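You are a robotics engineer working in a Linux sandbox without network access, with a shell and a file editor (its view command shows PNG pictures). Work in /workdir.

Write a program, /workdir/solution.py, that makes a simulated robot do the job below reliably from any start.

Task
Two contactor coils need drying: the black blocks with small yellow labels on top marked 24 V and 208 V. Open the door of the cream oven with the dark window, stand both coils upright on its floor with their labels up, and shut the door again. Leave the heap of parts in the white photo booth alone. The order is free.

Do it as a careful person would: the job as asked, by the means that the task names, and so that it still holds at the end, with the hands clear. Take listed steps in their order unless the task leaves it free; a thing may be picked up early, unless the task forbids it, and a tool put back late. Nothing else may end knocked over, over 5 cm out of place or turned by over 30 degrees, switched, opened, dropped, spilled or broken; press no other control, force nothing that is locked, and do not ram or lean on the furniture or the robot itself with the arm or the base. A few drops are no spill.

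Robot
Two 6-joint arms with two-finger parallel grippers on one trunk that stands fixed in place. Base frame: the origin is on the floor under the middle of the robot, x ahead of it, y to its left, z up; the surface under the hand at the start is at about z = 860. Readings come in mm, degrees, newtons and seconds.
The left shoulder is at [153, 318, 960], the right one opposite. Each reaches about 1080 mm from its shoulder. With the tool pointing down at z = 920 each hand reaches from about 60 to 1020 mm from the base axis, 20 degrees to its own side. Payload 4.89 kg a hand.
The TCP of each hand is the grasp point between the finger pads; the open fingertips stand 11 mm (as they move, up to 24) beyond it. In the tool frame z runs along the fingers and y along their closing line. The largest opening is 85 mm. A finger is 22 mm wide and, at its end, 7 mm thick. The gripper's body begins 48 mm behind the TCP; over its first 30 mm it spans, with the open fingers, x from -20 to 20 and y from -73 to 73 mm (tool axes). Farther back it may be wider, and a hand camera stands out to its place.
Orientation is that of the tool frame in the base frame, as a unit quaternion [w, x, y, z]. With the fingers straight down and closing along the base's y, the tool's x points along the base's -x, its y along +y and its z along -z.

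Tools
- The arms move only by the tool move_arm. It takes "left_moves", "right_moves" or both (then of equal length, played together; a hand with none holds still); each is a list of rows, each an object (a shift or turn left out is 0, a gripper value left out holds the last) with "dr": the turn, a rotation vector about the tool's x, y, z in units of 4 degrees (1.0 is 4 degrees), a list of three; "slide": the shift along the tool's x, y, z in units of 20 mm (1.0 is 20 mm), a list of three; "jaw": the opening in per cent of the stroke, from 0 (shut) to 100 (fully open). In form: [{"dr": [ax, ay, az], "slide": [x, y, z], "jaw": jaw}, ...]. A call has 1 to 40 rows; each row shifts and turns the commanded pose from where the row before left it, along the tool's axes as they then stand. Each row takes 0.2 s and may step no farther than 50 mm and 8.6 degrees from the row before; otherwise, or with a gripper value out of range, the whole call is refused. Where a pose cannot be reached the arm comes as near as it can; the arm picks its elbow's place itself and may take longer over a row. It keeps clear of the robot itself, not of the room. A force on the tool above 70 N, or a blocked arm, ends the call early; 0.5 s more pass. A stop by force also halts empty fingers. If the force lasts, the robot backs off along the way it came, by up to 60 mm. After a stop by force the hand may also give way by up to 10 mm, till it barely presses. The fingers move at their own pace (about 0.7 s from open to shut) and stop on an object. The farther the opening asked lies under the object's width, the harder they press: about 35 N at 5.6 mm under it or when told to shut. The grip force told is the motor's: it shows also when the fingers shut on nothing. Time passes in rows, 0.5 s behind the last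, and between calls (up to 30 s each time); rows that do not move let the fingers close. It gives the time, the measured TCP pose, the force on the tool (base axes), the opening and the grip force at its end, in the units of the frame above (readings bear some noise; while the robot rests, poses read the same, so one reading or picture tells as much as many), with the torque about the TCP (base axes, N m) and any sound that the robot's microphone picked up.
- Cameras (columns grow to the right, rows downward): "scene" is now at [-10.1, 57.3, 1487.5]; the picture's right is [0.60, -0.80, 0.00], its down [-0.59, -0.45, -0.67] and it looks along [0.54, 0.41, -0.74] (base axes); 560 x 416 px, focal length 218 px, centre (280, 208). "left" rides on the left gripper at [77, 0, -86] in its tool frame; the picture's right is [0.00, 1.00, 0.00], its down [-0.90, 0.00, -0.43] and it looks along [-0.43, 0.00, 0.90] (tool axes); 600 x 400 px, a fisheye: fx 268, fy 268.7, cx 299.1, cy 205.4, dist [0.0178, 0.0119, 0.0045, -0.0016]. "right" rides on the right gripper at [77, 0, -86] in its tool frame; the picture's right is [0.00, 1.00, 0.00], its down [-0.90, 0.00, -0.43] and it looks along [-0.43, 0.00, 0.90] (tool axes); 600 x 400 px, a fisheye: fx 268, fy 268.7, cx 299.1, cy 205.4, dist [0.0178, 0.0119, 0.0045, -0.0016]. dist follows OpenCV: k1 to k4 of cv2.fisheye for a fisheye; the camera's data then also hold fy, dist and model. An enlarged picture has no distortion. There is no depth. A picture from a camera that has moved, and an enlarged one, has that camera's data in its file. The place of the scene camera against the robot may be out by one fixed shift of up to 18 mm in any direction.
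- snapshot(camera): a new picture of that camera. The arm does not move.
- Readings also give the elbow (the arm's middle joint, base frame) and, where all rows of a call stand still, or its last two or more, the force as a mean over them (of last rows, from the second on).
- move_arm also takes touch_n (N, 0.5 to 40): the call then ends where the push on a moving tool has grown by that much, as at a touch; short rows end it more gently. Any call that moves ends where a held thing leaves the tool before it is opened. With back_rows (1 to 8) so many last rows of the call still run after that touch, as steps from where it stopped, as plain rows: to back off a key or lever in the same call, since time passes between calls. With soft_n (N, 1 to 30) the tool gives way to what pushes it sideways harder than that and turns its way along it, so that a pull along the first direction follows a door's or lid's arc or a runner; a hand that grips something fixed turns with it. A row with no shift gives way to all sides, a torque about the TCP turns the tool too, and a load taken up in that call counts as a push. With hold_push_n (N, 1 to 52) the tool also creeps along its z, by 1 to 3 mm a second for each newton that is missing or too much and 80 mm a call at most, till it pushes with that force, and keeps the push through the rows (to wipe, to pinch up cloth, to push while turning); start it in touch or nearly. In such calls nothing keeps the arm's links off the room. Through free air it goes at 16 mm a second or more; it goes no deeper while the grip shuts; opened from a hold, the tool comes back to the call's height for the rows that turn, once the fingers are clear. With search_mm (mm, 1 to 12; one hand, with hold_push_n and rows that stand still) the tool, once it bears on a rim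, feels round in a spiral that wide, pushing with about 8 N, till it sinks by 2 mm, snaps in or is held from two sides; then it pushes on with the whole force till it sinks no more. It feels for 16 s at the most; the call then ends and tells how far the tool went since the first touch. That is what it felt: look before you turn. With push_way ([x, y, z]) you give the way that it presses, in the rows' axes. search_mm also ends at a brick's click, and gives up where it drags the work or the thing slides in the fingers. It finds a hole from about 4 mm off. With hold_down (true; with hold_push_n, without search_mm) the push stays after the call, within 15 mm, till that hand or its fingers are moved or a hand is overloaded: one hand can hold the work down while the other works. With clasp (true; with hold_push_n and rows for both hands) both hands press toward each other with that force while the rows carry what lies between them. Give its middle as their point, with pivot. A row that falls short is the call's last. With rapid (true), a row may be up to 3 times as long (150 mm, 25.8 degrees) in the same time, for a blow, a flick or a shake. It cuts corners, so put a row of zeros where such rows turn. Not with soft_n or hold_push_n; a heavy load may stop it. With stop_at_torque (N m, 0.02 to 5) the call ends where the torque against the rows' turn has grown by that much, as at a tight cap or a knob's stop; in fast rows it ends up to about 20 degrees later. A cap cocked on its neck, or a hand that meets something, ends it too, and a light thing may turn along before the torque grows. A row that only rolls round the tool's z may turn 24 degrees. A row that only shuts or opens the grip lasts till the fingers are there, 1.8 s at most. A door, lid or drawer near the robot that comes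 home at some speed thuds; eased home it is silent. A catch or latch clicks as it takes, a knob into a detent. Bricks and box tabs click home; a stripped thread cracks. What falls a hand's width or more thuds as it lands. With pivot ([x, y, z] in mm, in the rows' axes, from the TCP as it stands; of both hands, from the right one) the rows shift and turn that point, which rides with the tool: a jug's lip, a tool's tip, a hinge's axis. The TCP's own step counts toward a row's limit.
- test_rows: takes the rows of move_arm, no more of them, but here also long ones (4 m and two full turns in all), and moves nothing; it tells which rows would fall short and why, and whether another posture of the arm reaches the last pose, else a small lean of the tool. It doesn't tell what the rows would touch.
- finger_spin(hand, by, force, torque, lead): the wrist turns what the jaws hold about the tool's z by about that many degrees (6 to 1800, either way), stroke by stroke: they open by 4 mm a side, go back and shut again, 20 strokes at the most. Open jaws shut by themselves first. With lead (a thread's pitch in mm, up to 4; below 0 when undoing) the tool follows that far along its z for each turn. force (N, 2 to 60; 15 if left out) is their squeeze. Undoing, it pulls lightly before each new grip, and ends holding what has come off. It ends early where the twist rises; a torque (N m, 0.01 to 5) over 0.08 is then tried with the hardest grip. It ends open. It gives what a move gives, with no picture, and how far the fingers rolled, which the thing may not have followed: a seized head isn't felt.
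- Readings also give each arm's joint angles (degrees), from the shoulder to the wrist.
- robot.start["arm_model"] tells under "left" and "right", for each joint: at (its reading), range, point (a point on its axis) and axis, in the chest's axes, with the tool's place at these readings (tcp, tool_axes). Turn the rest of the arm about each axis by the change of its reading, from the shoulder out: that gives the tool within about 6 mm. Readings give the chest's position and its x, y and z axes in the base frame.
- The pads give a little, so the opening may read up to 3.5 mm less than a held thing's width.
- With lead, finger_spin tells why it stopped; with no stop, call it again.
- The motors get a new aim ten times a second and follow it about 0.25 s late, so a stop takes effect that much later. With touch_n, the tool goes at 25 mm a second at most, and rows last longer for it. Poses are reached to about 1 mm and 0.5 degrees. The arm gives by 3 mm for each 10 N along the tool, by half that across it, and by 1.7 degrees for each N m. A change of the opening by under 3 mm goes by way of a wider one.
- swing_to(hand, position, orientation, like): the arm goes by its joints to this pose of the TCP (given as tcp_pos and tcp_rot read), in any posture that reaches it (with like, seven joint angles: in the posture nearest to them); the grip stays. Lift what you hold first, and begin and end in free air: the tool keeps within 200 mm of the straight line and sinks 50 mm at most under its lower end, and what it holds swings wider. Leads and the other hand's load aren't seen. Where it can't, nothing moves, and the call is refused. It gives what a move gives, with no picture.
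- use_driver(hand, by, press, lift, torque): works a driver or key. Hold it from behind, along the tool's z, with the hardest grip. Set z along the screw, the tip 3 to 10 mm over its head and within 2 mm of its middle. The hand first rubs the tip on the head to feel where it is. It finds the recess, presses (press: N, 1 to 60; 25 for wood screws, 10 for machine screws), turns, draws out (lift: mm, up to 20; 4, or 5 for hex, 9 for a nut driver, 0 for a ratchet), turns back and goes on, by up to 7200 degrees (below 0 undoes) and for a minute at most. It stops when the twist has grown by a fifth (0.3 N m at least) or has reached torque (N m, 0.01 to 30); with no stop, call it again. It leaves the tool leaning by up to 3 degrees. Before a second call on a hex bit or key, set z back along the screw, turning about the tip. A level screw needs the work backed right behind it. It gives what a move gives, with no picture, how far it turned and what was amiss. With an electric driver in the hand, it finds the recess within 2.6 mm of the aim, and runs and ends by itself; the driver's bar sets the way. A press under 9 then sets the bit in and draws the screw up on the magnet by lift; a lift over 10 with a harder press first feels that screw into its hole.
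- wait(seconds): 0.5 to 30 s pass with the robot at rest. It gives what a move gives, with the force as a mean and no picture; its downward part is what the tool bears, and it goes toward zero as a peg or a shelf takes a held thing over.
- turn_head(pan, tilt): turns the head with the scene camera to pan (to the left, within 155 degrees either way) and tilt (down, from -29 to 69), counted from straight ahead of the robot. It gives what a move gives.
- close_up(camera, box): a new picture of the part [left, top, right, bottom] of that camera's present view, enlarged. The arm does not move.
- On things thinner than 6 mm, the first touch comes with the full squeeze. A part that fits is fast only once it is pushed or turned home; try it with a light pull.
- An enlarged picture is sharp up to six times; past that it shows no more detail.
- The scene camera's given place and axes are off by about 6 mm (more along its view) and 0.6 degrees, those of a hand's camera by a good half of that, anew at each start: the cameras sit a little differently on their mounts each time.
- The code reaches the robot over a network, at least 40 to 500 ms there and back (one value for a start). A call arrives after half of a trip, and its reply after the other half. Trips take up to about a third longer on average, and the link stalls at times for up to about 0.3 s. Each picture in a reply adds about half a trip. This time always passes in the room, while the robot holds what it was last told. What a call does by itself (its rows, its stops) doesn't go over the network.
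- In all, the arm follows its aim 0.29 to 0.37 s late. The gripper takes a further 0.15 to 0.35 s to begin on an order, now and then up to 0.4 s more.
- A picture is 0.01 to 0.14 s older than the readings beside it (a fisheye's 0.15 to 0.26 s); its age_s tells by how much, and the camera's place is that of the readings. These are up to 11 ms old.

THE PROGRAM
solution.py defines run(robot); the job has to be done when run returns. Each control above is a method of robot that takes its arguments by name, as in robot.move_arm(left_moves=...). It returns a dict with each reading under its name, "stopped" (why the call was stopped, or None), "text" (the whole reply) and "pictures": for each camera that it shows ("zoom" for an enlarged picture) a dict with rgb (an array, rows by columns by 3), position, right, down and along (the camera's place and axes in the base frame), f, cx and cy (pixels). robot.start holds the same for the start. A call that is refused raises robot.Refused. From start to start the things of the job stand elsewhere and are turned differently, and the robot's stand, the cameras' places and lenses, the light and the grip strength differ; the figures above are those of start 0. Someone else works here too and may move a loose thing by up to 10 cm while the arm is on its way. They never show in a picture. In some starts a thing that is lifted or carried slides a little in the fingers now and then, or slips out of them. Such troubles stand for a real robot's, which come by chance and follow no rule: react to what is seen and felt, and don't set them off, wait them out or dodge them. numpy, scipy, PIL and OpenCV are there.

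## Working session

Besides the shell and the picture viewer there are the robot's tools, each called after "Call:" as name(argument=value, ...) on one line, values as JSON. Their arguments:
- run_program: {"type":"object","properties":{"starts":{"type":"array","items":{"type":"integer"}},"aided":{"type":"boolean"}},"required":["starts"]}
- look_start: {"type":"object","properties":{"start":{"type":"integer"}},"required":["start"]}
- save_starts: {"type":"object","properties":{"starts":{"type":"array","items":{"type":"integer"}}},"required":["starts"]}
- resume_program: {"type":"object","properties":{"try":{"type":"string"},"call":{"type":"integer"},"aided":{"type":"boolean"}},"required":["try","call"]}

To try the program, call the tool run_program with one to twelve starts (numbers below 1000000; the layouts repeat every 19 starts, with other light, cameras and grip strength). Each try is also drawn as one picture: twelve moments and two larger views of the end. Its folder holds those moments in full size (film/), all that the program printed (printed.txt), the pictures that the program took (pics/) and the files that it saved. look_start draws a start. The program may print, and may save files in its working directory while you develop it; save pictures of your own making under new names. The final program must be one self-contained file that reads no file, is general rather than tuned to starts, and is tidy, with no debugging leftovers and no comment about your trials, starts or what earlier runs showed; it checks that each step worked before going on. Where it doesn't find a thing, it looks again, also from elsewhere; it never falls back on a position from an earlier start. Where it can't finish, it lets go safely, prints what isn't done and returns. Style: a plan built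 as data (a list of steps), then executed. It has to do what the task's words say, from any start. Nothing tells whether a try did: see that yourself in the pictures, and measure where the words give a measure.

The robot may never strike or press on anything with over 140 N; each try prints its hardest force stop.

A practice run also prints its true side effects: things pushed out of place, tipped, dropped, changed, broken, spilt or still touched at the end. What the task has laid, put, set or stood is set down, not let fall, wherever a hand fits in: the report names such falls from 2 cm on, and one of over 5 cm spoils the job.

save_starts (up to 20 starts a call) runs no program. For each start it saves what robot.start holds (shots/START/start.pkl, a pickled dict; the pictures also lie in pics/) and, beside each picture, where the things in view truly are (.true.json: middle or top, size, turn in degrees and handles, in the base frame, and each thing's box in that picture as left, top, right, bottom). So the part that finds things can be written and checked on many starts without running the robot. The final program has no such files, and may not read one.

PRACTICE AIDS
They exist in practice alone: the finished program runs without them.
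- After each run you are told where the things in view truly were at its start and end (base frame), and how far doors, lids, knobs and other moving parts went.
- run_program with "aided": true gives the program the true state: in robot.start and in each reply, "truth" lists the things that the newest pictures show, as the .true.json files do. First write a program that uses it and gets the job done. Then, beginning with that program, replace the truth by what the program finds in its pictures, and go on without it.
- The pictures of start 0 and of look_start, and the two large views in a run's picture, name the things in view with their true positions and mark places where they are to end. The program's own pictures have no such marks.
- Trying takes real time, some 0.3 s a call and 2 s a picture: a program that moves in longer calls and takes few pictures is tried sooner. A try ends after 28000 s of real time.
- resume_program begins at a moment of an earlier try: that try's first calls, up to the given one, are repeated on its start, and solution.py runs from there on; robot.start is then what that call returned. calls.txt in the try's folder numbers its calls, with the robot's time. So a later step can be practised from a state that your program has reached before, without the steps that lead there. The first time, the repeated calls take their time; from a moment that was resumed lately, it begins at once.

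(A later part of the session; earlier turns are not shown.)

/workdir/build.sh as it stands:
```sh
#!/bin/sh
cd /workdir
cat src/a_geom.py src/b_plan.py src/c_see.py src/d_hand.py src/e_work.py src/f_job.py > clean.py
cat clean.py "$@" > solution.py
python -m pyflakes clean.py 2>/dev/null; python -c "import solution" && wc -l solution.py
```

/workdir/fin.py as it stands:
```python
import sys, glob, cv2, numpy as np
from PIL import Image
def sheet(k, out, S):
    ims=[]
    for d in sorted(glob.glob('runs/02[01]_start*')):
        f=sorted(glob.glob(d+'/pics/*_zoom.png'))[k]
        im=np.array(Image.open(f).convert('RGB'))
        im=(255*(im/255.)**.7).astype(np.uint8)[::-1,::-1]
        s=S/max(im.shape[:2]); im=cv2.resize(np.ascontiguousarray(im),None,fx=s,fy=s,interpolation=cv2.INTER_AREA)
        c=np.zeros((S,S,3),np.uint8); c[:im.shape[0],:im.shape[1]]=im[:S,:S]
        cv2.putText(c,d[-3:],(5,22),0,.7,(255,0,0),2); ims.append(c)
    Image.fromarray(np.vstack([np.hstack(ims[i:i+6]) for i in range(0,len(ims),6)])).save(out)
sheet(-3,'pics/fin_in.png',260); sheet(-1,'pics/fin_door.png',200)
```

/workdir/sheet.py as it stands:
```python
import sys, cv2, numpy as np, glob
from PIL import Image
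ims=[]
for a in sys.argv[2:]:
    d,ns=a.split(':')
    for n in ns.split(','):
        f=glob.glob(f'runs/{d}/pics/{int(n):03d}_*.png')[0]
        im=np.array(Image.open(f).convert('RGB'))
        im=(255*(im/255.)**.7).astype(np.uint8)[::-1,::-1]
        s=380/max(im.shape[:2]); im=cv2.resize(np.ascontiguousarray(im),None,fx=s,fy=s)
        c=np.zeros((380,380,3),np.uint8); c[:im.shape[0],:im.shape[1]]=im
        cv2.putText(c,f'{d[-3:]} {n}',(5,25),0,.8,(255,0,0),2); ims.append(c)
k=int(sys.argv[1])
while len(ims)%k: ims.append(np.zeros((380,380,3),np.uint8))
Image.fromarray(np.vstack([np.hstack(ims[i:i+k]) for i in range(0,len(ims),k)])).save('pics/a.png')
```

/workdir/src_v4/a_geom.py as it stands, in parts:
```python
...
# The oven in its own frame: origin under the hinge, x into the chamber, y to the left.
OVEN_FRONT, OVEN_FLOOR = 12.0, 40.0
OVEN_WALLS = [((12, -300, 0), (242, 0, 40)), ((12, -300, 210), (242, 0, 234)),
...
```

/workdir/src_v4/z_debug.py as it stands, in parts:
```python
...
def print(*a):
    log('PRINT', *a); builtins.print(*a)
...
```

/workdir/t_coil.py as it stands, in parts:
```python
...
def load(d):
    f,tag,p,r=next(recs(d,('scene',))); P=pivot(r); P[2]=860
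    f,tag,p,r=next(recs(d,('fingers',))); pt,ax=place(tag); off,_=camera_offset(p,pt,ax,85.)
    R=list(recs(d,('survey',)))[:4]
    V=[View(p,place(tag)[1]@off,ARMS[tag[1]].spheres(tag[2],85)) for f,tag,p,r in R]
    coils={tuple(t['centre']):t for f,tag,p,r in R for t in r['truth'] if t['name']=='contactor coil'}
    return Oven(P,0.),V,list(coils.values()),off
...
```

Call:
run_program(starts=[1007,1028,1049,1070,1091,1131,1152,1174,1196,1217,1238,1258], aided=false)

```text
start 1007: the program ran to its end; ended at 343 s after 115 calls; force stops 0; side effects: none; picture: runs/024_start1007/film.png
truly, at the start (base frame, mm): dryer door middle [730.0, 247.0, 988.0], turned to 0.0 degrees (shut 0.0, open 110.0); contactor coil middle [282.0, 274.0, 896.0], turned 99.0 degrees; coil dryer chamber top [840.0, 243.0, 900.0], turned -90.0 degrees; contactor coil middle [398.0, 184.0, 896.0], turned 75.0 degrees; lid middle [470.0, -20.0, 949.0], turned -90.0 degrees; screw jar middle [470.0, -20.0, 906.0], turned -90.0 degrees; rubber stamp middle [554.0, -40.0, 899.0], turned -80.0 degrees; ink pad middle [639.0, -30.0, 866.0], turned -90.0 degrees; dryer heat dial middle [731.0, 100.0, 986.0], turned to -50.0 degrees (shut -50.0, open 50.0); test card middle [310.0, -25.0, 860.0], turned 0.0 degrees; kitchen scale middle [400.0, -200.0, 869.0], turned -90.0 degrees; printer power switch middle [707.0, -176.0, 945.0], turned to -25.0 degrees (shut -25.0, open 25.0); dryer heat switch middle [726.0, 100.0, 915.0], turned to -25.0 degrees (shut -25.0, open 25.0); print key middle [712.0, -240.0, 935.0], slid to -0.0 (shut 0.0, open 4.0); kitchen scale tare button middle [314.0, -255.0, 879.0], slid to -0.0 (shut 0.0, open 2.0); label roll middle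 [600.0, -300.0, 886.0], turned -90.0 degrees
truly, at the end (base frame, mm): dryer door middle [730.0, 247.0, 988.0], turned to 0.0 degrees (shut 0.0, open 110.0); contactor coil middle [787.0, 224.0, 936.0], turned 10.0 degrees; coil dryer chamber top [840.0, 243.0, 900.0], turned -90.0 degrees; contactor coil middle [781.0, 292.0, 936.0], turned 35.0 degrees; kitchen scale tare button middle [314.0, -255.0, 879.0], slid to -0.0 (shut 0.0, open 2.0); kitchen scale middle [400.0, -200.0, 869.0], turned -90.0 degrees; label roll middle [600.0, -300.0, 886.0], turned -90.0 degrees; lid middle [470.0, -20.0, 949.0], turned -90.0 degrees
truly, parts that move: dryer door turns from 0 (shut) to 110 (open) degrees: 0 at the start, 0 to 106.3 on the way, 0 at the end; dryer heat dial turns from -50 (shut) to 50 (open) degrees: -50 at the start, -50 to -50 on the way, -50 at the end; printer power switch turns from -25 (shut) to 25 (open) degrees: -25 at the start, -25 to -25 on the way, -25 at the end; dryer heat switch turns from -25 (shut) to 25 (open) degrees: -25 at the start, -25 to -25 on the way, -25 at the end; print key slides from 0 (shut) to 4 (open) mm: -0 at the start, -0 to -0 on the way, -0 at the end; kitchen scale tare button slides from 0 (shut) to 2 (open) mm: -0 at the start, -0 to -0 on the way, -0 at the end; printer lid turns from 0 (shut) to 105 (open) degrees: -0 at the start, -0 to -0 on the way, -0 at the end
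stand the second coil in the oven: the coil has slid too far in the fingers
Done: both coils stand in the oven and its door is shut.

start 1028: the program ran to its end; ended at 412 s after 148 calls; force stops 0; side effects: none; picture: runs/024_start1028/film.png
truly, at the start (base frame, mm): dryer door middle [880.0, 297.0, 988.0], turned to 0.0 degrees (shut 0.0, open 110.0); contactor coil middle [510.0, 346.0, 896.0], turned -40.0 degrees; coil dryer chamber top [990.0, 293.0, 900.0], turned -90.0 degrees; contactor coil middle [613.0, 112.0, 896.0], turned -119.0 degrees; lid middle [620.0, 30.0, 949.0], turned -90.0 degrees; screw jar middle [620.0, 30.0, 906.0], turned -90.0 degrees; test card middle [460.0, 25.0, 860.0], turned 0.0 degrees; kitchen scale middle [550.0, -150.0, 869.0], turned -90.0 degrees; rubber stamp middle [693.0, 10.0, 899.0], turned -80.0 degrees; kitchen scale tare button middle [464.0, -205.0, 879.0], slid to -0.0 (shut 0.0, open 2.0); ink pad middle [778.0, 20.0, 866.0], turned -90.0 degrees
truly, at the end (base frame, mm): dryer door middle [880.0, 297.0, 988.0], turned to -0.0 degrees (shut 0.0, open 110.0); contactor coil middle [939.0, 342.0, 936.0], turned -150.0 degrees; coil dryer chamber top [990.0, 293.0, 900.0], turned -90.0 degrees; contactor coil middle [939.0, 267.0, 936.0], turned 5.0 degrees; kitchen scale tare button middle [464.0, -205.0, 879.0], slid to -0.0 (shut 0.0, open 2.0); kitchen scale middle [550.0, -150.0, 869.0], turned -90.0 degrees
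truly, parts that move: dryer door turns from 0 (shut) to 110 (open) degrees: 0 at the start, 0 to 107.8 on the way, -0 at the end; kitchen scale tare button slides from 0 (shut) to 2 (open) mm: -0 at the start, -0 to -0 on the way, -0 at the end; dryer heat dial turns from -50 (shut) to 50 (open) degrees: -50 at the start, -50 to -50 on the way, -50 at the end; dryer heat switch turns from -25 (shut) to 25 (open) degrees: -25 at the start, -25 to -25 on the way, -25 at the end; printer power switch turns from -25 (shut) to 25 (open) degrees: -25 at the start, -25 to -25 on the way, -25 at the end; print key slides from 0 (shut) to 4 (open) mm: -0 at the start, -0 to -0 on the way, -0 at the end; printer lid turns from 0 (shut) to 105 (open) degrees: -0 at the start, -0 to -0 on the way, -0 at the end
stand the first coil in the oven: the coil has slid too far in the fingers
stand the first coil in the oven: the coil has slid too far in the fingers
Done: both coils stand in the oven and its door is shut.

start 1049: the program ran to its end; ended at 361 s after 138 calls; force stops 0; side effects: none; picture: runs/024_start1049/film.png
truly, at the start (base frame, mm): dryer door middle [729.0, 248.0, 988.0], turned to 0.0 degrees (shut 0.0, open 110.0); contactor coil middle [316.0, 163.0, 896.0], turned -19.0 degrees; coil dryer chamber top [840.0, 243.0, 900.0], turned -90.0 degrees; contactor coil middle [253.0, 226.0, 896.0], turned -91.0 degrees; lid middle [470.0, -20.0, 949.0], turned -90.0 degrees; screw jar middle [470.0, -20.0, 906.0], turned -90.0 degrees; rubber stamp middle [600.0, -75.0, 899.0], turned -80.0 degrees; dryer heat dial middle [731.0, 100.0, 986.0], turned to -50.0 degrees (shut -50.0, open 50.0); test card middle [310.0, -25.0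, 860.0], turned 0.0 degrees; dryer heat switch middle [726.0, 100.0, 915.0], turned to -25.0 degrees (shut -25.0, open 25.0); ink pad middle [685.0, -65.0, 866.0], turned -90.0 degrees; kitchen scale middle [400.0, -200.0, 869.0], turned -90.0 degrees; printer power switch middle [707.0, -176.0, 945.0], turned to -25.0 degrees (shut -25.0, open 25.0); print key middle [712.0, -240.0, 935.0], slid to -0.0 (shut 0.0, open 4.0); kitchen scale tare button middle [314.0, -255.0, 879.0], slid to -0.0 (shut 0.0, open 2.0); label roll middle [600.0, -300.0, 886.0], turned -90.0 degrees
truly, at the end (base frame, mm): dryer door middle [729.0, 248.0, 988.0], turned to 0.0 degrees (shut 0.0, open 110.0); contactor coil middle [786.0, 290.0, 936.0], turned -145.0 degrees; coil dryer chamber top [840.0, 243.0, 900.0], turned -90.0 degrees; contactor coil middle [787.0, 224.0, 936.0], turned -170.0 degrees; kitchen scale tare button middle [314.0, -255.0, 879.0], slid to -0.0 (shut 0.0, open 2.0); kitchen scale middle [400.0, -200.0, 869.0], turned -90.0 degrees; label roll middle [600.0, -300.0, 886.0], turned -90.0 degrees; lid middle [470.0, -20.0, 949.0], turned -90.0 degrees
truly, parts that move: dryer door turns from 0 (shut) to 110 (open) degrees: 0 at the start, 0 to 106.8 on the way, 0 at the end; dryer heat dial turns from -50 (shut) to 50 (open) degrees: -50 at the start, -50 to -50 on the way, -50 at the end; dryer heat switch turns from -25 (shut) to 25 (open) degrees: -25 at the start, -25 to -25 on the way, -25 at the end; printer power switch turns from -25 (shut) to 25 (open) degrees: -25 at the start, -25 to -25 on the way, -25 at the end; print key slides from 0 (shut) to 4 (open) mm: -0 at the start, -0 to -0 on the way, -0 at the end; kitchen scale tare button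 slides from 0 (shut) to 2 (open) mm: -0 at the start, -0 to -0 on the way, -0 at the end; printer lid turns from 0 (shut) to 105 (open) degrees: -0 at the start, -0 to -0 on the way, -0 at the end
stand the first coil in the oven: the coil is no longer where it was
stand the second coil in the oven: the coil has slid too far in the fingers
Done: both coils stand in the oven and its door is shut.

start 1070: the program ran to its end; ended at 402 s after 139 calls; force stops 0; side effects: none; picture: runs/024_start1070/film.png
truly, at the start (base frame, mm): dryer door middle [980.0, 297.0, 988.0], turned to 0.0 degrees (shut 0.0, open 110.0); contactor coil middle [745.0, 193.0, 896.0], turned -77.0 degrees; coil dryer chamber top [1090.0, 293.0, 900.0], turned -90.0 degrees; contactor coil middle [659.0, 406.0, 896.0], turned 78.0 degrees; test card middle [560.0, 25.0, 860.0], turned 0.0 degrees; lid middle [720.0, 30.0, 949.0], turned -90.0 degrees; kitchen scale tare button middle [564.0, -205.0, 879.0], slid to -0.0 (shut 0.0, open 2.0)
truly, at the end (base frame, mm): dryer door middle [980.0, 297.0, 988.0], turned to -0.0 degrees (shut 0.0, open 110.0); contactor coil middle [1040.0, 342.0, 936.0], turned 30.0 degrees; coil dryer chamber top [1090.0, 293.0, 900.0], turned -90.0 degrees; contactor coil middle [1039.0, 274.0, 936.0], turned 10.0 degrees; kitchen scale tare button middle [564.0, -205.0, 879.0], slid to -0.0 (shut 0.0, open 2.0)
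truly, parts that move: dryer door turns from 0 (shut) to 110 (open) degrees: 0 at the start, 0 to 107.3 on the way, -0 at the end; kitchen scale tare button slides from 0 (shut) to 2 (open) mm: -0 at the start, -0 to -0 on the way, -0 at the end; dryer heat dial turns from -50 (shut) to 50 (open) degrees: -50 at the start, -50 to -50 on the way, -50 at the end; dryer heat switch turns from -25 (shut) to 25 (open) degrees: -25 at the start, -25 to -25 on the way, -25 at the end; printer power switch turns from -25 (shut) to 25 (open) degrees: -25 at the start, -25 to -25 on the way, -25 at the end; print key slides from 0 (shut) to 4 (open) mm: -0 at the start, -0 to -0 on the way, -0 at the end; printer lid turns from 0 (shut) to 105 (open) degrees: -0 at the start, -0 to -0 on the way, -0 at the end
stand the second coil in the oven: the coil has slid too far in the fingers
stand the second coil in the oven: the coil has slid too far in the fingers
Done: both coils stand in the oven and its door is shut.

start 1091: the program ran to its end; ended at 350 s after 114 calls; force stops 0; side effects: none; picture: runs/024_start1091/film.png
truly, at the start (base frame, mm): dryer door middle [830.0, 347.0, 988.0], turned to 0.0 degrees (shut 0.0, open 110.0); contactor coil middle [609.0, 224.0, 896.0], turned -51.0 degrees; coil dryer chamber top [940.0, 343.0, 900.0], turned -90.0 degrees; contactor coil middle [518.0, 211.0, 896.0], turned -15.0 degrees; lid middle [570.0, 80.0, 949.0], turned -90.0 degrees; test card middle [410.0, 75.0, 860.0], turned 0.0 degrees; screw jar middle [570.0, 80.0, 906.0], turned -90.0 degrees; kitchen scale tare button middle [414.0, -155.0, 879.0], slid to -0.0 (shut 0.0, open 2.0); kitchen scale middle [500.0, -100.0, 869.0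], turned -90.0 degrees; rubber stamp middle [659.0, 60.0, 899.0], turned -80.0 degrees
truly, at the end (base frame, mm): dryer door middle [830.0, 347.0, 988.0], turned to -0.0 degrees (shut 0.0, open 110.0); contactor coil middle [887.0, 390.0, 936.0], turned -151.0 degrees; coil dryer chamber top [940.0, 343.0, 900.0], turned -90.0 degrees; contactor coil middle [887.0, 324.0, 936.0], turned 4.0 degrees; kitchen scale tare button middle [414.0, -155.0, 879.0], slid to -0.0 (shut 0.0, open 2.0); lid middle [570.0, 80.0, 949.0], turned -90.0 degrees; kitchen scale middle [500.0, -100.0, 869.0], turned -90.0 degrees
truly, parts that move: dryer door turns from 0 (shut) to 110 (open) degrees: 0 at the start, 0 to 107.1 on the way, -0 at the end; kitchen scale tare button slides from 0 (shut) to 2 (open) mm: -0 at the start, -0 to -0 on the way, -0 at the end; dryer heat dial turns from -50 (shut) to 50 (open) degrees: -50 at the start, -50 to -50 on the way, -50 at the end; dryer heat switch turns from -25 (shut) to 25 (open) degrees: -25 at the start, -25 to -25 on the way, -25 at the end; printer power switch turns from -25 (shut) to 25 (open) degrees: -25 at the start, -25 to -25 on the way, -25 at the end; print key slides from 0 (shut) to 4 (open) mm: -0 at the start, -0 to -0 on the way, -0 at the end; printer lid turns from 0 (shut) to 105 (open) degrees: -0 at the start, -0 to -0 on the way, -0 at the end
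stand the first coil in the oven: no way to move a coil to a better place
Done: both coils stand in the oven and its door is shut.

start 1131: the program ran to its end; ended at 290 s after 112 calls; force stops 0; side effects: none; picture: runs/024_start1131/film.png
truly, at the start (base frame, mm): dryer door middle [829.0, -252.0, 988.0], turned to 0.0 degrees (shut 0.0, open 110.0); contactor coil middle [461.0, -252.0, 896.0], turned 29.0 degrees; coil dryer chamber top [940.0, -257.0, 900.0], turned -90.0 degrees; contactor coil middle [465.0, -446.0, 896.0], turned -28.0 degrees; lid middle [570.0, -520.0, 949.0], turned -90.0 degrees; test card middle [410.0, -525.0, 860.0], turned 0.0 degrees; screw jar middle [570.0, -520.0, 906.0], turned -90.0 degrees; kitchen scale middle [500.0, -700.0, 869.0], turned -90.0 degrees; kitchen scale tare button middle [414.0, -755.0, 879.0], slid to -0.0 (shut 0.0, open 2.0); rubber stamp middle [700.0, -586.0, 899.0], turned -80.0 degrees
truly, at the end (base frame, mm): dryer door middle [829.0, -252.0, 988.0], turned to -0.0 degrees (shut 0.0, open 110.0); contactor coil middle [889.0, -278.0, 936.0], turned 4.0 degrees; coil dryer chamber top [940.0, -257.0, 900.0], turned -90.0 degrees; contactor coil middle [889.0, -210.0, 936.0], turned -160.0 degrees; lid middle [570.0, -520.0, 949.0], turned -90.0 degrees; test card middle [410.0, -525.0, 860.0], turned 0.0 degrees; screw jar middle [570.0, -520.0, 906.0], turned -90.0 degrees
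truly, parts that move: dryer door turns from 0 (shut) to 110 (open) degrees: 0 at the start, 0 to 107 on the way, -0 at the end; kitchen scale tare button slides from 0 (shut) to 2 (open) mm: -0 at the start, -0 to -0 on the way, -0 at the end; dryer heat dial turns from -50 (shut) to 50 (open) degrees: -50 at the start, -50 to -50 on the way, -50 at the end; dryer heat switch turns from -25 (shut) to 25 (open) degrees: -25 at the start, -25 to -25 on the way, -25 at the end; printer power switch turns from -25 (shut) to 25 (open) degrees: -25 at the start, -25 to -25 on the way, -25 at the end; print key slides from 0 (shut) to 4 (open) mm: -0 at the start, -0 to -0 on the way, -0 at the end; printer lid turns from 0 (shut) to 105 (open) degrees: -0 at the start, -0 to -0 on the way, -0 at the end
Done: both coils stand in the oven and its door is shut.

start 1152: the program ran to its end; ended at 352 s after 138 calls; force stops 0; side effects: none; picture: runs/024_start1152/film.png
truly, at the start (base frame, mm): dryer door middle [730.0, 347.0, 988.0], turned to 0.0 degrees (shut 0.0, open 110.0); contactor coil middle [383.0, 159.0, 896.0], turned 89.0 degrees; coil dryer chamber top [840.0, 343.0, 900.0], turned -90.0 degrees; contactor coil middle [374.0, 324.0, 896.0], turned 94.0 degrees; lid middle [470.0, 80.0, 949.0], turned -90.0 degrees; screw jar middle [470.0, 80.0, 906.0], turned -90.0 degrees; test card middle [310.0, 75.0, 860.0], turned 0.0 degrees; kitchen scale middle [400.0, -100.0, 869.0], turned -90.0 degrees; kitchen scale tare button middle [314.0, -155.0, 879.0], slid to -0.0 (shut 0.0, open 2.0); rubber stamp middle [600.0, 219.0, 899.0], turned -80.0 degrees; printer power switch middle [707.0, -76.0, 945.0], turned to -25.0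 degrees (shut -25.0, open 25.0); dryer heat dial middle [731.0, 200.0, 986.0], turned to -50.0 degrees (shut -50.0, open 50.0); label roll middle [600.0, -200.0, 886.0], turned -90.0 degrees; dryer heat switch middle [726.0, 200.0, 915.0], turned to -25.0 degrees (shut -25.0, open 25.0); print key middle [712.0, -140.0, 935.0], slid to -0.0 (shut 0.0, open 4.0); ink pad middle [685.0, 229.0, 866.0], turned -90.0 degrees
truly, at the end (base frame, mm): dryer door middle [730.0, 347.0, 988.0], turned to -0.0 degrees (shut 0.0, open 110.0); contactor coil middle [790.0, 323.0, 936.0], turned -175.0 degrees; coil dryer chamber top [840.0, 343.0, 900.0], turned -90.0 degrees; contactor coil middle [790.0, 391.0, 936.0], turned -151.0 degrees; lid middle [470.0, 80.0, 949.0], turned -90.0 degrees; kitchen scale tare button middle [314.0, -155.0, 879.0], slid to -0.0 (shut 0.0, open 2.0); screw jar middle [470.0, 80.0, 906.0], turned -90.0 degrees; kitchen scale middle [400.0, -100.0, 869.0], turned -90.0 degrees; rubber stamp middle [600.0, 219.0, 899.0], turned -80.0 degrees; label roll middle [600.0, -200.0, 886.0], turned -90.0 degrees
truly, parts that move: dryer door turns from 0 (shut) to 110 (open) degrees: 0 at the start, 0 to 106.7 on the way, -0 at the end; kitchen scale tare button slides from 0 (shut) to 2 (open) mm: -0 at the start, -0 to -0 on the way, -0 at the end; printer power switch turns from -25 (shut) to 25 (open) degrees: -25 at the start, -25 to -25 on the way, -25 at the end; dryer heat dial turns from -50 (shut) to 50 (open) degrees: -50 at the start, -50 to -50 on the way, -50 at the end; dryer heat switch turns from -25 (shut) to 25 (open) degrees: -25 at the start, -25 to -25 on the way, -25 at the end; print key slides from 0 (shut) to 4 (open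) mm: -0 at the start, -0 to -0 on the way, -0 at the end; printer lid turns from 0 (shut) to 105 (open) degrees: -0 at the start, -0 to -0 on the way, -0 at the end
stand the first coil in the oven: the coil has slid too far in the fingers
stand the second coil in the oven: the coil has slid too far in the fingers
Done: both coils stand in the oven and its door is shut.

start 1174: the program ran to its end; ended at 331 s after 116 calls; force stops 0; side effects: none; picture: runs/024_start1174/film.png
truly, at the start (base frame, mm): dryer door middle [829.0, -253.0, 988.0], turned to 0.0 degrees (shut 0.0, open 110.0); contactor coil middle [477.0, -384.0, 896.0], turned -140.0 degrees; coil dryer chamber top [940.0, -257.0, 900.0], turned -90.0 degrees; contactor coil middle [503.0, -164.0, 896.0], turned 65.0 degrees; lid middle [570.0, -520.0, 949.0], turned -90.0 degrees; screw jar middle [570.0, -520.0, 906.0], turned -90.0 degrees; rubber stamp middle [700.0, -482.0, 899.0], turned -80.0 degrees; dryer heat dial middle [831.0, -400.0, 986.0], turned to -50.0 degrees (shut -50.0, open 50.0); test card middle [410.0, -525.0, 860.0], turned 0.0 degrees; kitchen scale middle [500.0, -700.0, 869.0], turned -90.0 degrees; dryer heat switch middle [825.0, -400.0, 915.0], turned to -25.0 degrees (shut -25.0, open 25.0); printer power switch middle [807.0, -676.0, 945.0], turned to -25.0 degrees (shut -25.0, open 25.0); ink pad middle [785.0, -472.0, 866.0], turned -90.0 degrees; kitchen scale tare button middle [414.0, -755.0, 879.0], slid to -0.0 (shut 0.0, open 2.0)
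truly, at the end (base frame, mm): dryer door middle [829.0, -253.0, 988.0], turned to -0.0 degrees (shut 0.0, open 110.0); contactor coil middle [887.0, -276.0, 936.0], turned 5.0 degrees; coil dryer chamber top [940.0, -257.0, 900.0], turned -90.0 degrees; contactor coil middle [888.0, -209.0, 936.0], turned 19.0 degrees; lid middle [570.0, -520.0, 949.0], turned -90.0 degrees; test card middle [410.0, -525.0, 860.0], turned 0.0 degrees; screw jar middle [570.0, -520.0, 906.0], turned -90.0 degrees
truly, parts that move: dryer door turns from 0 (shut) to 110 (open) degrees: 0 at the start, 0 to 107.2 on the way, -0 at the end; dryer heat dial turns from -50 (shut) to 50 (open) degrees: -50 at the start, -50 to -50 on the way, -50 at the end; dryer heat switch turns from -25 (shut) to 25 (open) degrees: -25 at the start, -25 to -25 on the way, -25 at the end; printer power switch turns from -25 (shut) to 25 (open) degrees: -25 at the start, -25 to -25 on the way, -25 at the end; kitchen scale tare button slides from 0 (shut) to 2 (open) mm: -0 at the start, -0 to -0 on the way, -0 at the end; print key slides from 0 (shut) to 4 (open) mm: -0 at the start, -0 to -0 on the way, -0 at the end; printer lid turns from 0 (shut) to 105 (open) degrees: -0 at the start, -0 to -0 on the way, -0 at the end
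stand the second coil in the oven: the coil has slid too far in the fingers
Done: both coils stand in the oven and its door is shut.

start 1196: the program ran to its end; ended at 324 s after 116 calls; force stops 0; side effects: none; picture: runs/024_start1196/film.png
truly, at the start (base frame, mm): dryer door middle [980.0, 297.0, 988.0], turned to 0.0 degrees (shut 0.0, open 110.0); contactor coil middle [753.0, 220.0, 896.0], turned 60.0 degrees; coil dryer chamber top [1090.0, 293.0, 900.0], turned -90.0 degrees; contactor coil middle [603.0, 242.0, 896.0], turned 124.0 degrees; test card middle [560.0, 25.0, 860.0], turned 0.0 degrees; lid middle [720.0, 30.0, 949.0], turned -90.0 degrees; kitchen scale tare button middle [564.0, -205.0, 879.0], slid to -0.0 (shut 0.0, open 2.0); kitchen scale middle [650.0, -150.0, 869.0], turned -90.0 degrees; screw jar middle [720.0, 30.0, 906.0], turned -90.0 degrees; rubber stamp middle [810.0, 10.0, 899.0], turned -80.0 degrees
truly, at the end (base frame, mm): dryer door middle [980.0, 297.0, 988.0], turned to 0.0 degrees (shut 0.0, open 110.0); contactor coil middle [1038.0, 281.0, 936.0], turned 9.0 degrees; coil dryer chamber top [1090.0, 293.0, 900.0], turned -90.0 degrees; contactor coil middle [1038.0, 346.0, 936.0], turned -151.0 degrees; kitchen scale tare button middle [564.0, -205.0, 879.0], slid to -0.0 (shut 0.0, open 2.0)
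truly, parts that move: dryer door turns from 0 (shut) to 110 (open) degrees: 0 at the start, 0 to 107.5 on the way, 0 at the end; kitchen scale tare button slides from 0 (shut) to 2 (open) mm: -0 at the start, -0 to -0 on the way, -0 at the end; dryer heat dial turns from -50 (shut) to 50 (open) degrees: -50 at the start, -50 to -50 on the way, -50 at the end; dryer heat switch turns from -25 (shut) to 25 (open) degrees: -25 at the start, -25 to -25 on the way, -25 at the end; printer power switch turns from -25 (shut) to 25 (open) degrees: -25 at the start, -25 to -25 on the way, -25 at the end; print key slides from 0 (shut) to 4 (open) mm: -0 at the start, -0 to -0 on the way, -0 at the end; printer lid turns from 0 (shut) to 105 (open) degrees: -0 at the start, -0 to -0 on the way, -0 at the end
stand the first coil in the oven: the coil has slid too far in the fingers
Done: both coils stand in the oven and its door is shut.

start 1217: the program ran to its end; ended at 285 s after 112 calls; force stops 0; side effects: none; picture: runs/024_start1217/film.png
truly, at the start (base frame, mm): dryer door middle [730.0, 247.0, 988.0], turned to 0.0 degrees (shut 0.0, open 110.0); contactor coil middle [542.0, 78.0, 896.0], turned -137.0 degrees; coil dryer chamber top [840.0, 243.0, 900.0], turned -90.0 degrees; contactor coil middle [324.0, 208.0, 896.0], turned -130.0 degrees; lid middle [470.0, -20.0, 949.0], turned -90.0 degrees; screw jar middle [470.0, -20.0, 906.0], turned -90.0 degrees; test card middle [310.0, -25.0, 860.0], turned 0.0 degrees; kitchen scale middle [400.0, -200.0, 869.0], turned -90.0 degrees; kitchen scale tare button middle [314.0, -255.0, 879.0], slid to -0.0 (shut 0.0, open 2.0); rubber stamp middle [633.0, -40.0, 899.0], turned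 -80.0 degrees; printer power switch middle [707.0, -176.0, 945.0], turned to -25.0 degrees (shut -25.0, open 25.0); dryer heat dial middle [731.0, 100.0, 986.0], turned to -50.0 degrees (shut -50.0, open 50.0)
truly, at the end (base frame, mm): dryer door middle [730.0, 247.0, 988.0], turned to -0.0 degrees (shut 0.0, open 110.0); contactor coil middle [789.0, 290.0, 936.0], turned -145.0 degrees; coil dryer chamber top [840.0, 243.0, 900.0], turned -90.0 degrees; contactor coil middle [790.0, 224.0, 936.0], turned -171.0 degrees; kitchen scale tare button middle [314.0, -255.0, 879.0], slid to -0.0 (shut 0.0, open 2.0); kitchen scale middle [400.0, -200.0, 869.0], turned -90.0 degrees; label roll middle [600.0, -300.0, 886.0], turned -90.0 degrees; lid middle [470.0, -20.0, 949.0], turned -90.0 degrees
truly, parts that move: dryer door turns from 0 (shut) to 110 (open) degrees: 0 at the start, 0 to 107.6 on the way, -0 at the end; kitchen scale tare button slides from 0 (shut) to 2 (open) mm: -0 at the start, -0 to -0 on the way, -0 at the end; printer power switch turns from -25 (shut) to 25 (open) degrees: -25 at the start, -25 to -25 on the way, -25 at the end; dryer heat dial turns from -50 (shut) to 50 (open) degrees: -50 at the start, -50 to -50 on the way, -50 at the end; dryer heat switch turns from -25 (shut) to 25 (open) degrees: -25 at the start, -25 to -25 on the way, -25 at the end; print key slides from 0 (shut) to 4 (open) mm: -0 at the start, -0 to -0 on the way, -0 at the end; printer lid turns from 0 (shut) to 105 (open) degrees: -0 at the start, -0 to -0 on the way, -0 at the end
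Done: both coils stand in the oven and its door is shut.

start 1238: the program ran to its end; ended at 279 s after 102 calls; force stops 0; side effects: none; picture: runs/024_start1238/film.png
truly, at the start (base frame, mm): dryer door middle [780.0, 297.0, 988.0], turned to 0.0 degrees (shut 0.0, open 110.0); contactor coil middle [602.0, -63.0, 896.0], turned 98.0 degrees; coil dryer chamber top [890.0, 293.0, 900.0], turned -90.0 degrees; contactor coil middle [468.0, 316.0, 896.0], turned -29.0 degrees; lid middle [520.0, 30.0, 949.0], turned -90.0 degrees; screw jar middle [520.0, 30.0, 906.0], turned -90.0 degrees; test card middle [360.0, 25.0, 860.0], turned 0.0 degrees; kitchen scale middle [450.0, -150.0, 869.0], turned -90.0 degrees; rubber stamp middle [682.0, 10.0, 899.0], turned -80.0 degrees; kitchen scale tare button middle [364.0, -205.0, 879.0], slid to -0.0 (shut 0.0, open 2.0); printer power switch middle [757.0, -126.0, 945.0], turned to -25.0 degrees (shut -25.0, open 25.0); dryer heat dial middle [781.0, 150.0, 986.0], turned to -50.0 degrees (shut -50.0, open 50.0); label roll middle [650.0, -250.0, 886.0], turned -90.0 degrees; print key middle [762.0, -190.0, 935.0], slid to -0.0 (shut 0.0, open 4.0); dryer heat switch middle [776.0, 150.0, 915.0], turned to -25.0 degrees (shut -25.0, open 25.0); ink pad middle [767.0, 20.0, 866.0], turned -90.0 degrees
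truly, at the end (base frame, mm): dryer door middle [780.0, 297.0, 988.0], turned to 0.0 degrees (shut 0.0, open 110.0); contactor coil middle [838.0, 273.0, 936.0], turned 9.0 degrees; coil dryer chamber top [890.0, 293.0, 900.0], turned -90.0 degrees; contactor coil middle [842.0, 343.0, 936.0], turned -151.0 degrees; kitchen scale tare button middle [364.0, -205.0, 879.0], slid to -0.0 (shut 0.0, open 2.0); kitchen scale middle [450.0, -150.0, 869.0], turned -90.0 degrees; lid middle [520.0, 30.0, 949.0], turned -90.0 degrees
truly, parts that move: dryer door turns from 0 (shut) to 110 (open) degrees: 0 at the start, 0 to 107.5 on the way, 0 at the end; kitchen scale tare button slides from 0 (shut) to 2 (open) mm: -0 at the start, -0 to -0 on the way, -0 at the end; printer power switch turns from -25 (shut) to 25 (open) degrees: -25 at the start, -25 to -25 on the way, -25 at the end; dryer heat dial turns from -50 (shut) to 50 (open) degrees: -50 at the start, -50 to -50 on the way, -50 at the end; print key slides from 0 (shut) to 4 (open) mm: -0 at the start, -0 to -0 on the way, -0 at the end; dryer heat switch turns from -25 (shut) to 25 (open) degrees: -25 at the start, -25 to -25 on the way, -25 at the end; printer lid turns from 0 (shut) to 105 (open) degrees: -0 at the start, -0 to -0 on the way, -0 at the end
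Done: both coils stand in the oven and its door is shut.

start 1258: the program ran to its end; ended at 317 s after 102 calls; force stops 0; side effects: none; picture: runs/024_start1258/film.png
truly, at the start (base frame, mm): dryer door middle [729.0, 248.0, 988.0], turned to 0.0 degrees (shut 0.0, open 110.0); contactor coil middle [316.0, 163.0, 896.0], turned -19.0 degrees; coil dryer chamber top [840.0, 243.0, 900.0], turned -90.0 degrees; contactor coil middle [253.0, 226.0, 896.0], turned -91.0 degrees; lid middle [470.0, -20.0, 949.0], turned -90.0 degrees; screw jar middle [470.0, -20.0, 906.0], turned -90.0 degrees; rubber stamp middle [600.0, -75.0, 899.0], turned -80.0 degrees; dryer heat dial middle [731.0, 100.0, 986.0], turned to -50.0 degrees (shut -50.0, open 50.0); test card middle [310.0, -25.0, 860.0], turned 0.0 degrees; kitchen scale middle [400.0, -200.0, 869.0], turned -90.0 degrees; printer power switch middle [707.0, -176.0, 945.0], turned to -25.0 degrees (shut -25.0, open 25.0); dryer heat switch middle [726.0, 100.0, 915.0], turned to -25.0 degrees (shut -25.0, open 25.0); ink pad middle [685.0, -65.0, 866.0], turned -90.0 degrees; print key middle [712.0, -240.0, 935.0], slid to -0.0 (shut 0.0, open 4.0); kitchen scale tare button middle [314.0, -255.0, 879.0], slid to -0.0 (shut 0.0, open 2.0); label roll middle [600.0, -300.0, 886.0], turned -90.0 degrees
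truly, at the end (base frame, mm): dryer door middle [729.0, 248.0, 988.0], turned to 0.0 degrees (shut 0.0, open 110.0); contactor coil middle [789.0, 291.0, 936.0], turned -146.0 degrees; coil dryer chamber top [840.0, 243.0, 900.0], turned -90.0 degrees; contactor coil middle [788.0, 230.0, 936.0], turned -164.0 degrees; kitchen scale tare button middle [314.0, -255.0, 879.0], slid to -0.0 (shut 0.0, open 2.0); kitchen scale middle [400.0, -200.0, 869.0], turned -90.0 degrees; label roll middle [600.0, -300.0, 886.0], turned -90.0 degrees; lid middle [470.0, -20.0, 949.0], turned -90.0 degrees
truly, parts that move: dryer door turns from 0 (shut) to 110 (open) degrees: 0 at the start, 0 to 106.3 on the way, 0 at the end; dryer heat dial turns from -50 (shut) to 50 (open) degrees: -50 at the start, -50 to -50 on the way, -50 at the end; printer power switch turns from -25 (shut) to 25 (open) degrees: -25 at the start, -25 to -25 on the way, -25 at the end; dryer heat switch turns from -25 (shut) to 25 (open) degrees: -25 at the start, -25 to -25 on the way, -25 at the end; print key slides from 0 (shut) to 4 (open) mm: -0 at the start, -0 to -0 on the way, -0 at the end; kitchen scale tare button slides from 0 (shut) to 2 (open) mm: -0 at the start, -0 to -0 on the way, -0 at the end; printer lid turns from 0 (shut) to 105 (open) degrees: -0 at the start, -0 to -0 on the way, -0 at the end
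Done: both coils stand in the oven and its door is shut.
```

```bash
cd /workdir && cat > held.py <<'EOF'
import glob, cv2, json, numpy as np
from PIL import Image
S=170; rows=[]
for d in ['1007','1028','1049','1070','1152','1174','1196']:
    ims=[]
    for f in sorted(glob.glob(f'runs/024_start{d}/pics/*_zoom.png'))[3:]:
        j=json.load(open(f[:-3]+'json'))
        if j['f']<450 and j['position'][2]<1000:
            im=np.array(Image.open(f).convert('RGB'))[::-1,::-1]
            c=cv2.resize((255*(im/255.)**.7).astype(np.uint8),(S,S),interpolation=cv2.INTER_AREA)
            cv2.putText(c,d+' '+f.split('/')[-1][:3],(3,S-6),0,.5,(255,0,0),2); ims.append(c)
    ims=(ims+[np.zeros((S,S,3),np.uint8)]*4)[:4]; rows.append(np.hstack(ims))
rows.append(np.zeros_like(rows[0]))
Image.fromarray(np.hstack([np.vstack(rows[:4]),np.vstack(rows[4:])])).save('pics/a.png')
EOF
python held.py; ls runs/024_start1049/pics | grep png | tr '\n' ' ' | cut -c1-700; echo; ls runs/024_start1091/pics | grep png | tr '\n' ' '| cut -c1-700
sed -i "s#runs/02\[01\]_start\*#runs/024_start*#; s#d\[-3:\]#d[-4:]#" fin.py; python fin.py; python -c "
from PIL import Image; import numpy as np
a=np.array(Image.open('pics/fin_in.png').resize((1200,400))); b=np.array(Image.open('pics/fin_door.png')); Image.fromarray(np.vstack([a,b])).save('pics/fin.png')"
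```

```text
000_left.png 000_right.png 000_scene.png 005_scene.png 007_zoom.png 010_zoom.png 012_left.png 015_left.png 017_left.png 020_left.png 033_zoom.png 035_zoom.png 038_zoom.png 040_left.png 043_left.png 045_left.png 048_left.png 051_zoom.png 063_zoom.png 065_zoom.png 067_zoom.png 070_left.png 072_left.png 075_left.png 077_left.png 080_zoom.png 086_zoom.png 094_zoom.png 096_zoom.png 099_zoom.png 101_zoom.png 103_left.png 106_left.png 108_left.png 110_left.png 113_zoom.png 119_zoom.png 125_zoom.png 128_zoom.png 130_left.png 132_left.png 134_left.png 137_left.png 139_zoom.png 145_zoom.png 153_zoom.png 155_zoom.png 165_zoom.png 

000_left.png 000_right.png 000_scene.png 005_scene.png 007_zoom.png 010_zoom.png 012_left.png 015_left.png 017_left.png 020_left.png 033_zoom.png 036_zoom.png 038_zoom.png 041_left.png 043_left.png 046_left.png 049_left.png 052_zoom.png 054_zoom.png 057_left.png 059_left.png 062_left.png 064_left.png 067_zoom.png 080_zoom.png 086_zoom.png 094_zoom.png 096_zoom.png 099_zoom.png 101_zoom.png 103_left.png 106_left.png 108_left.png 110_left.png 113_zoom.png 119_zoom.png 127_zoom.png 129_zoom.png 140_zoom.png 
```

View /workdir/pics/a.png

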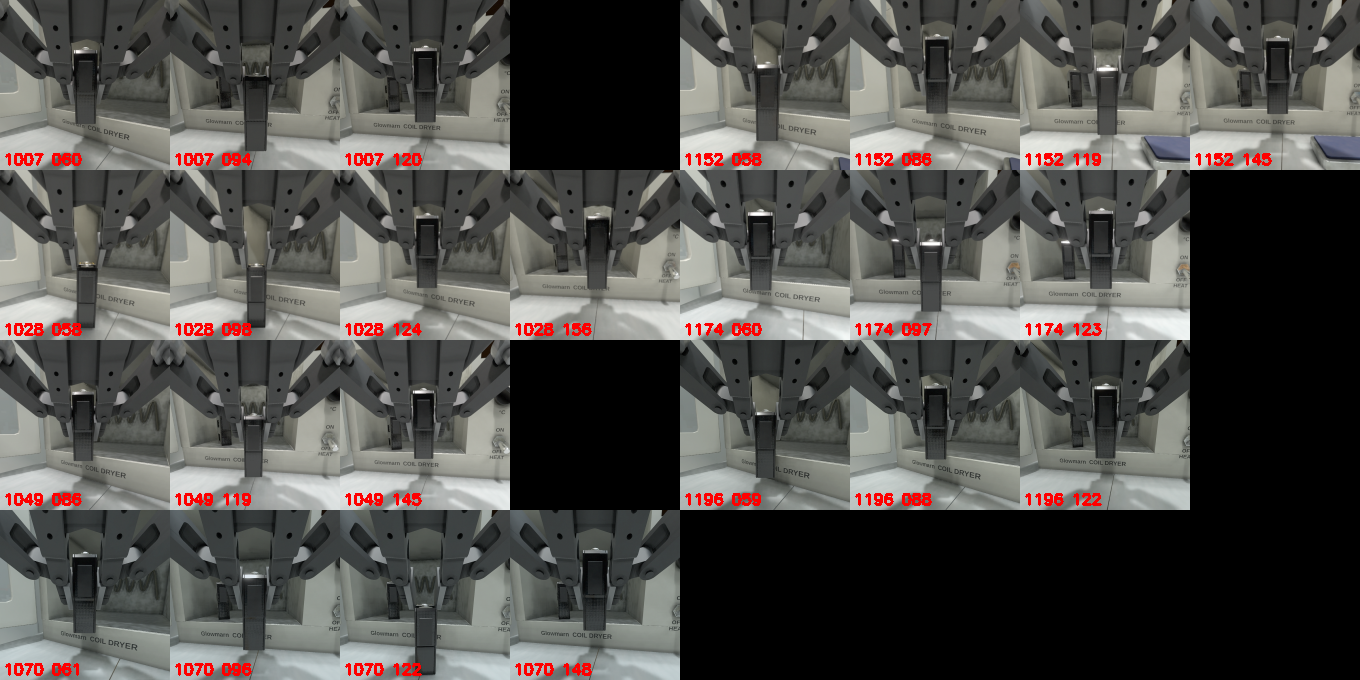

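View /workdir/pics/fin.png

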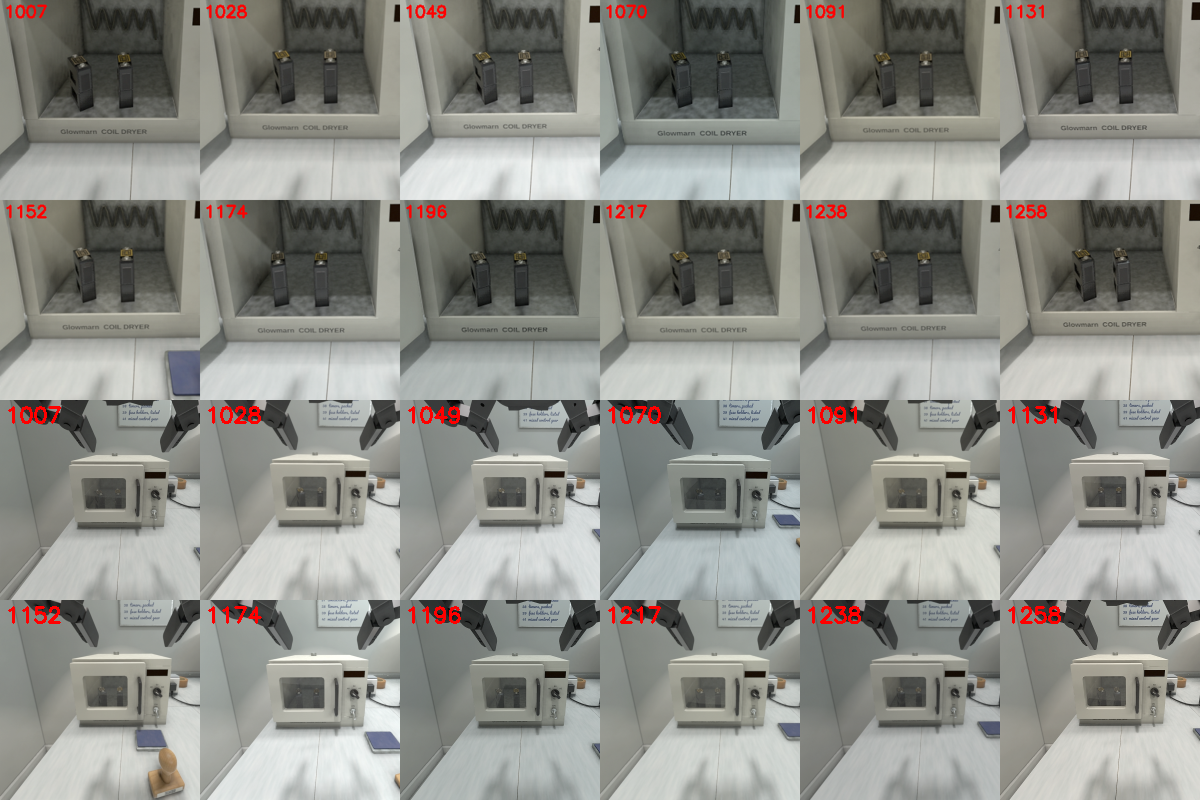

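```bash
cd /workdir && python sheet.py 4 024_start1049:51,63,65,80; cmp solution.py runs/024_start1258/solution.py && cmp solution.py clean.py && echo "solution.py = tried clean version"; python -m pyflakes solution.py; grep -cE "pickle|truth|log\(|imwrite" solution.py
```

```text
solution.py = tried clean version
1
python3.13: No module named pyflakes
```

View /workdir/pics/a.png

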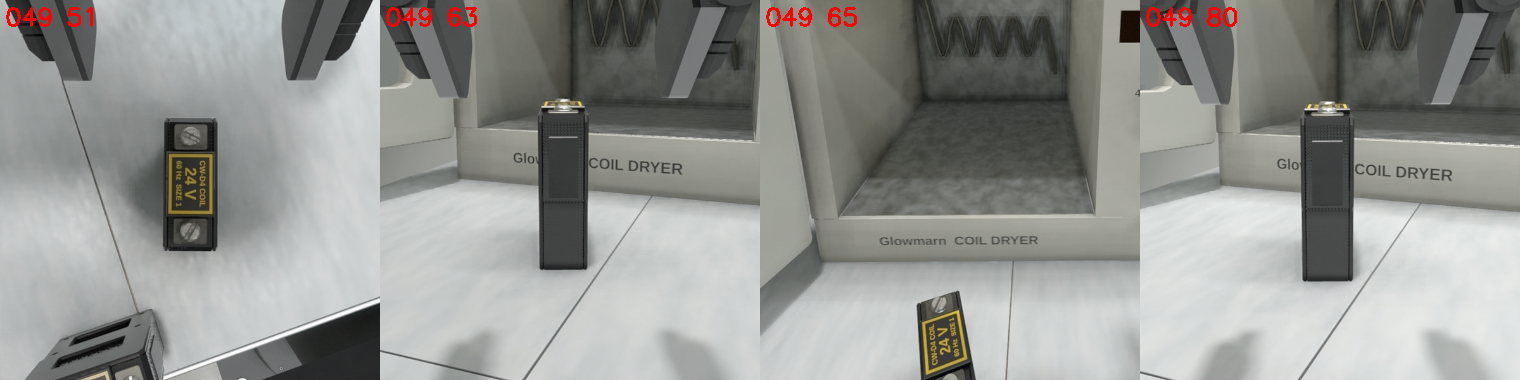

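```bash
cd /workdir && grep -nE "pickle|truth|log\(|imwrite|open\(" solution.py | cut -c1-140; python - <<'EOF'
import ast, builtins
t=ast.parse(open('solution.py').read())
used={n.id for n in ast.walk(t) if isinstance(n,ast.Name) and isinstance(n.ctx,ast.Load)}|{n.attr for n in ast.walk(t) if isinstance(n,ast.Attribute) and isinstance(n.ctx,ast.Load)}
defs=set()
for n in ast.walk(t):
    if isinstance(n,(ast.FunctionDef,ast.ClassDef)): defs.add(n.name)
    elif isinstance(n,ast.Name) and isinstance(n.ctx,ast.Store): defs.add(n.id)
    elif isinstance(n,ast.Attribute) and isinstance(n.ctx,ast.Store): defs.add(n.attr)
    elif isinstance(n,ast.alias): defs.add(n.asname or n.name)
    elif isinstance(n,ast.arg): defs.add(n.arg)
    elif isinstance(n,ast.ExceptHandler) and n.name: defs.add(n.name)
print('unused', sorted(defs-used))
print('undefined', sorted({n.id for n in ast.walk(t) if isinstance(n,ast.Name)}-defs-set(dir(builtins))))
EOF
```

```text
733:    slope = np.hypot(*np.gradient(np.log(cv2.GaussianBlur(grey, (0, 0), 0.8) + 0.05)))
unused ['OVEN_FRONT', '_', 'run']
undefined []
```

```bash
cd /workdir && sed -i 's/^OVEN_FRONT, OVEN_FLOOR = 12.0, 40.0$/OVEN_FLOOR = 40.0/' src/a_geom.py && ./build.sh && diff solution.py runs/024_start1258/solution.py
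```

```text
1377 solution.py
24c24
< OVEN_FLOOR = 40.0
---
> OVEN_FRONT, OVEN_FLOOR = 12.0, 40.0
```

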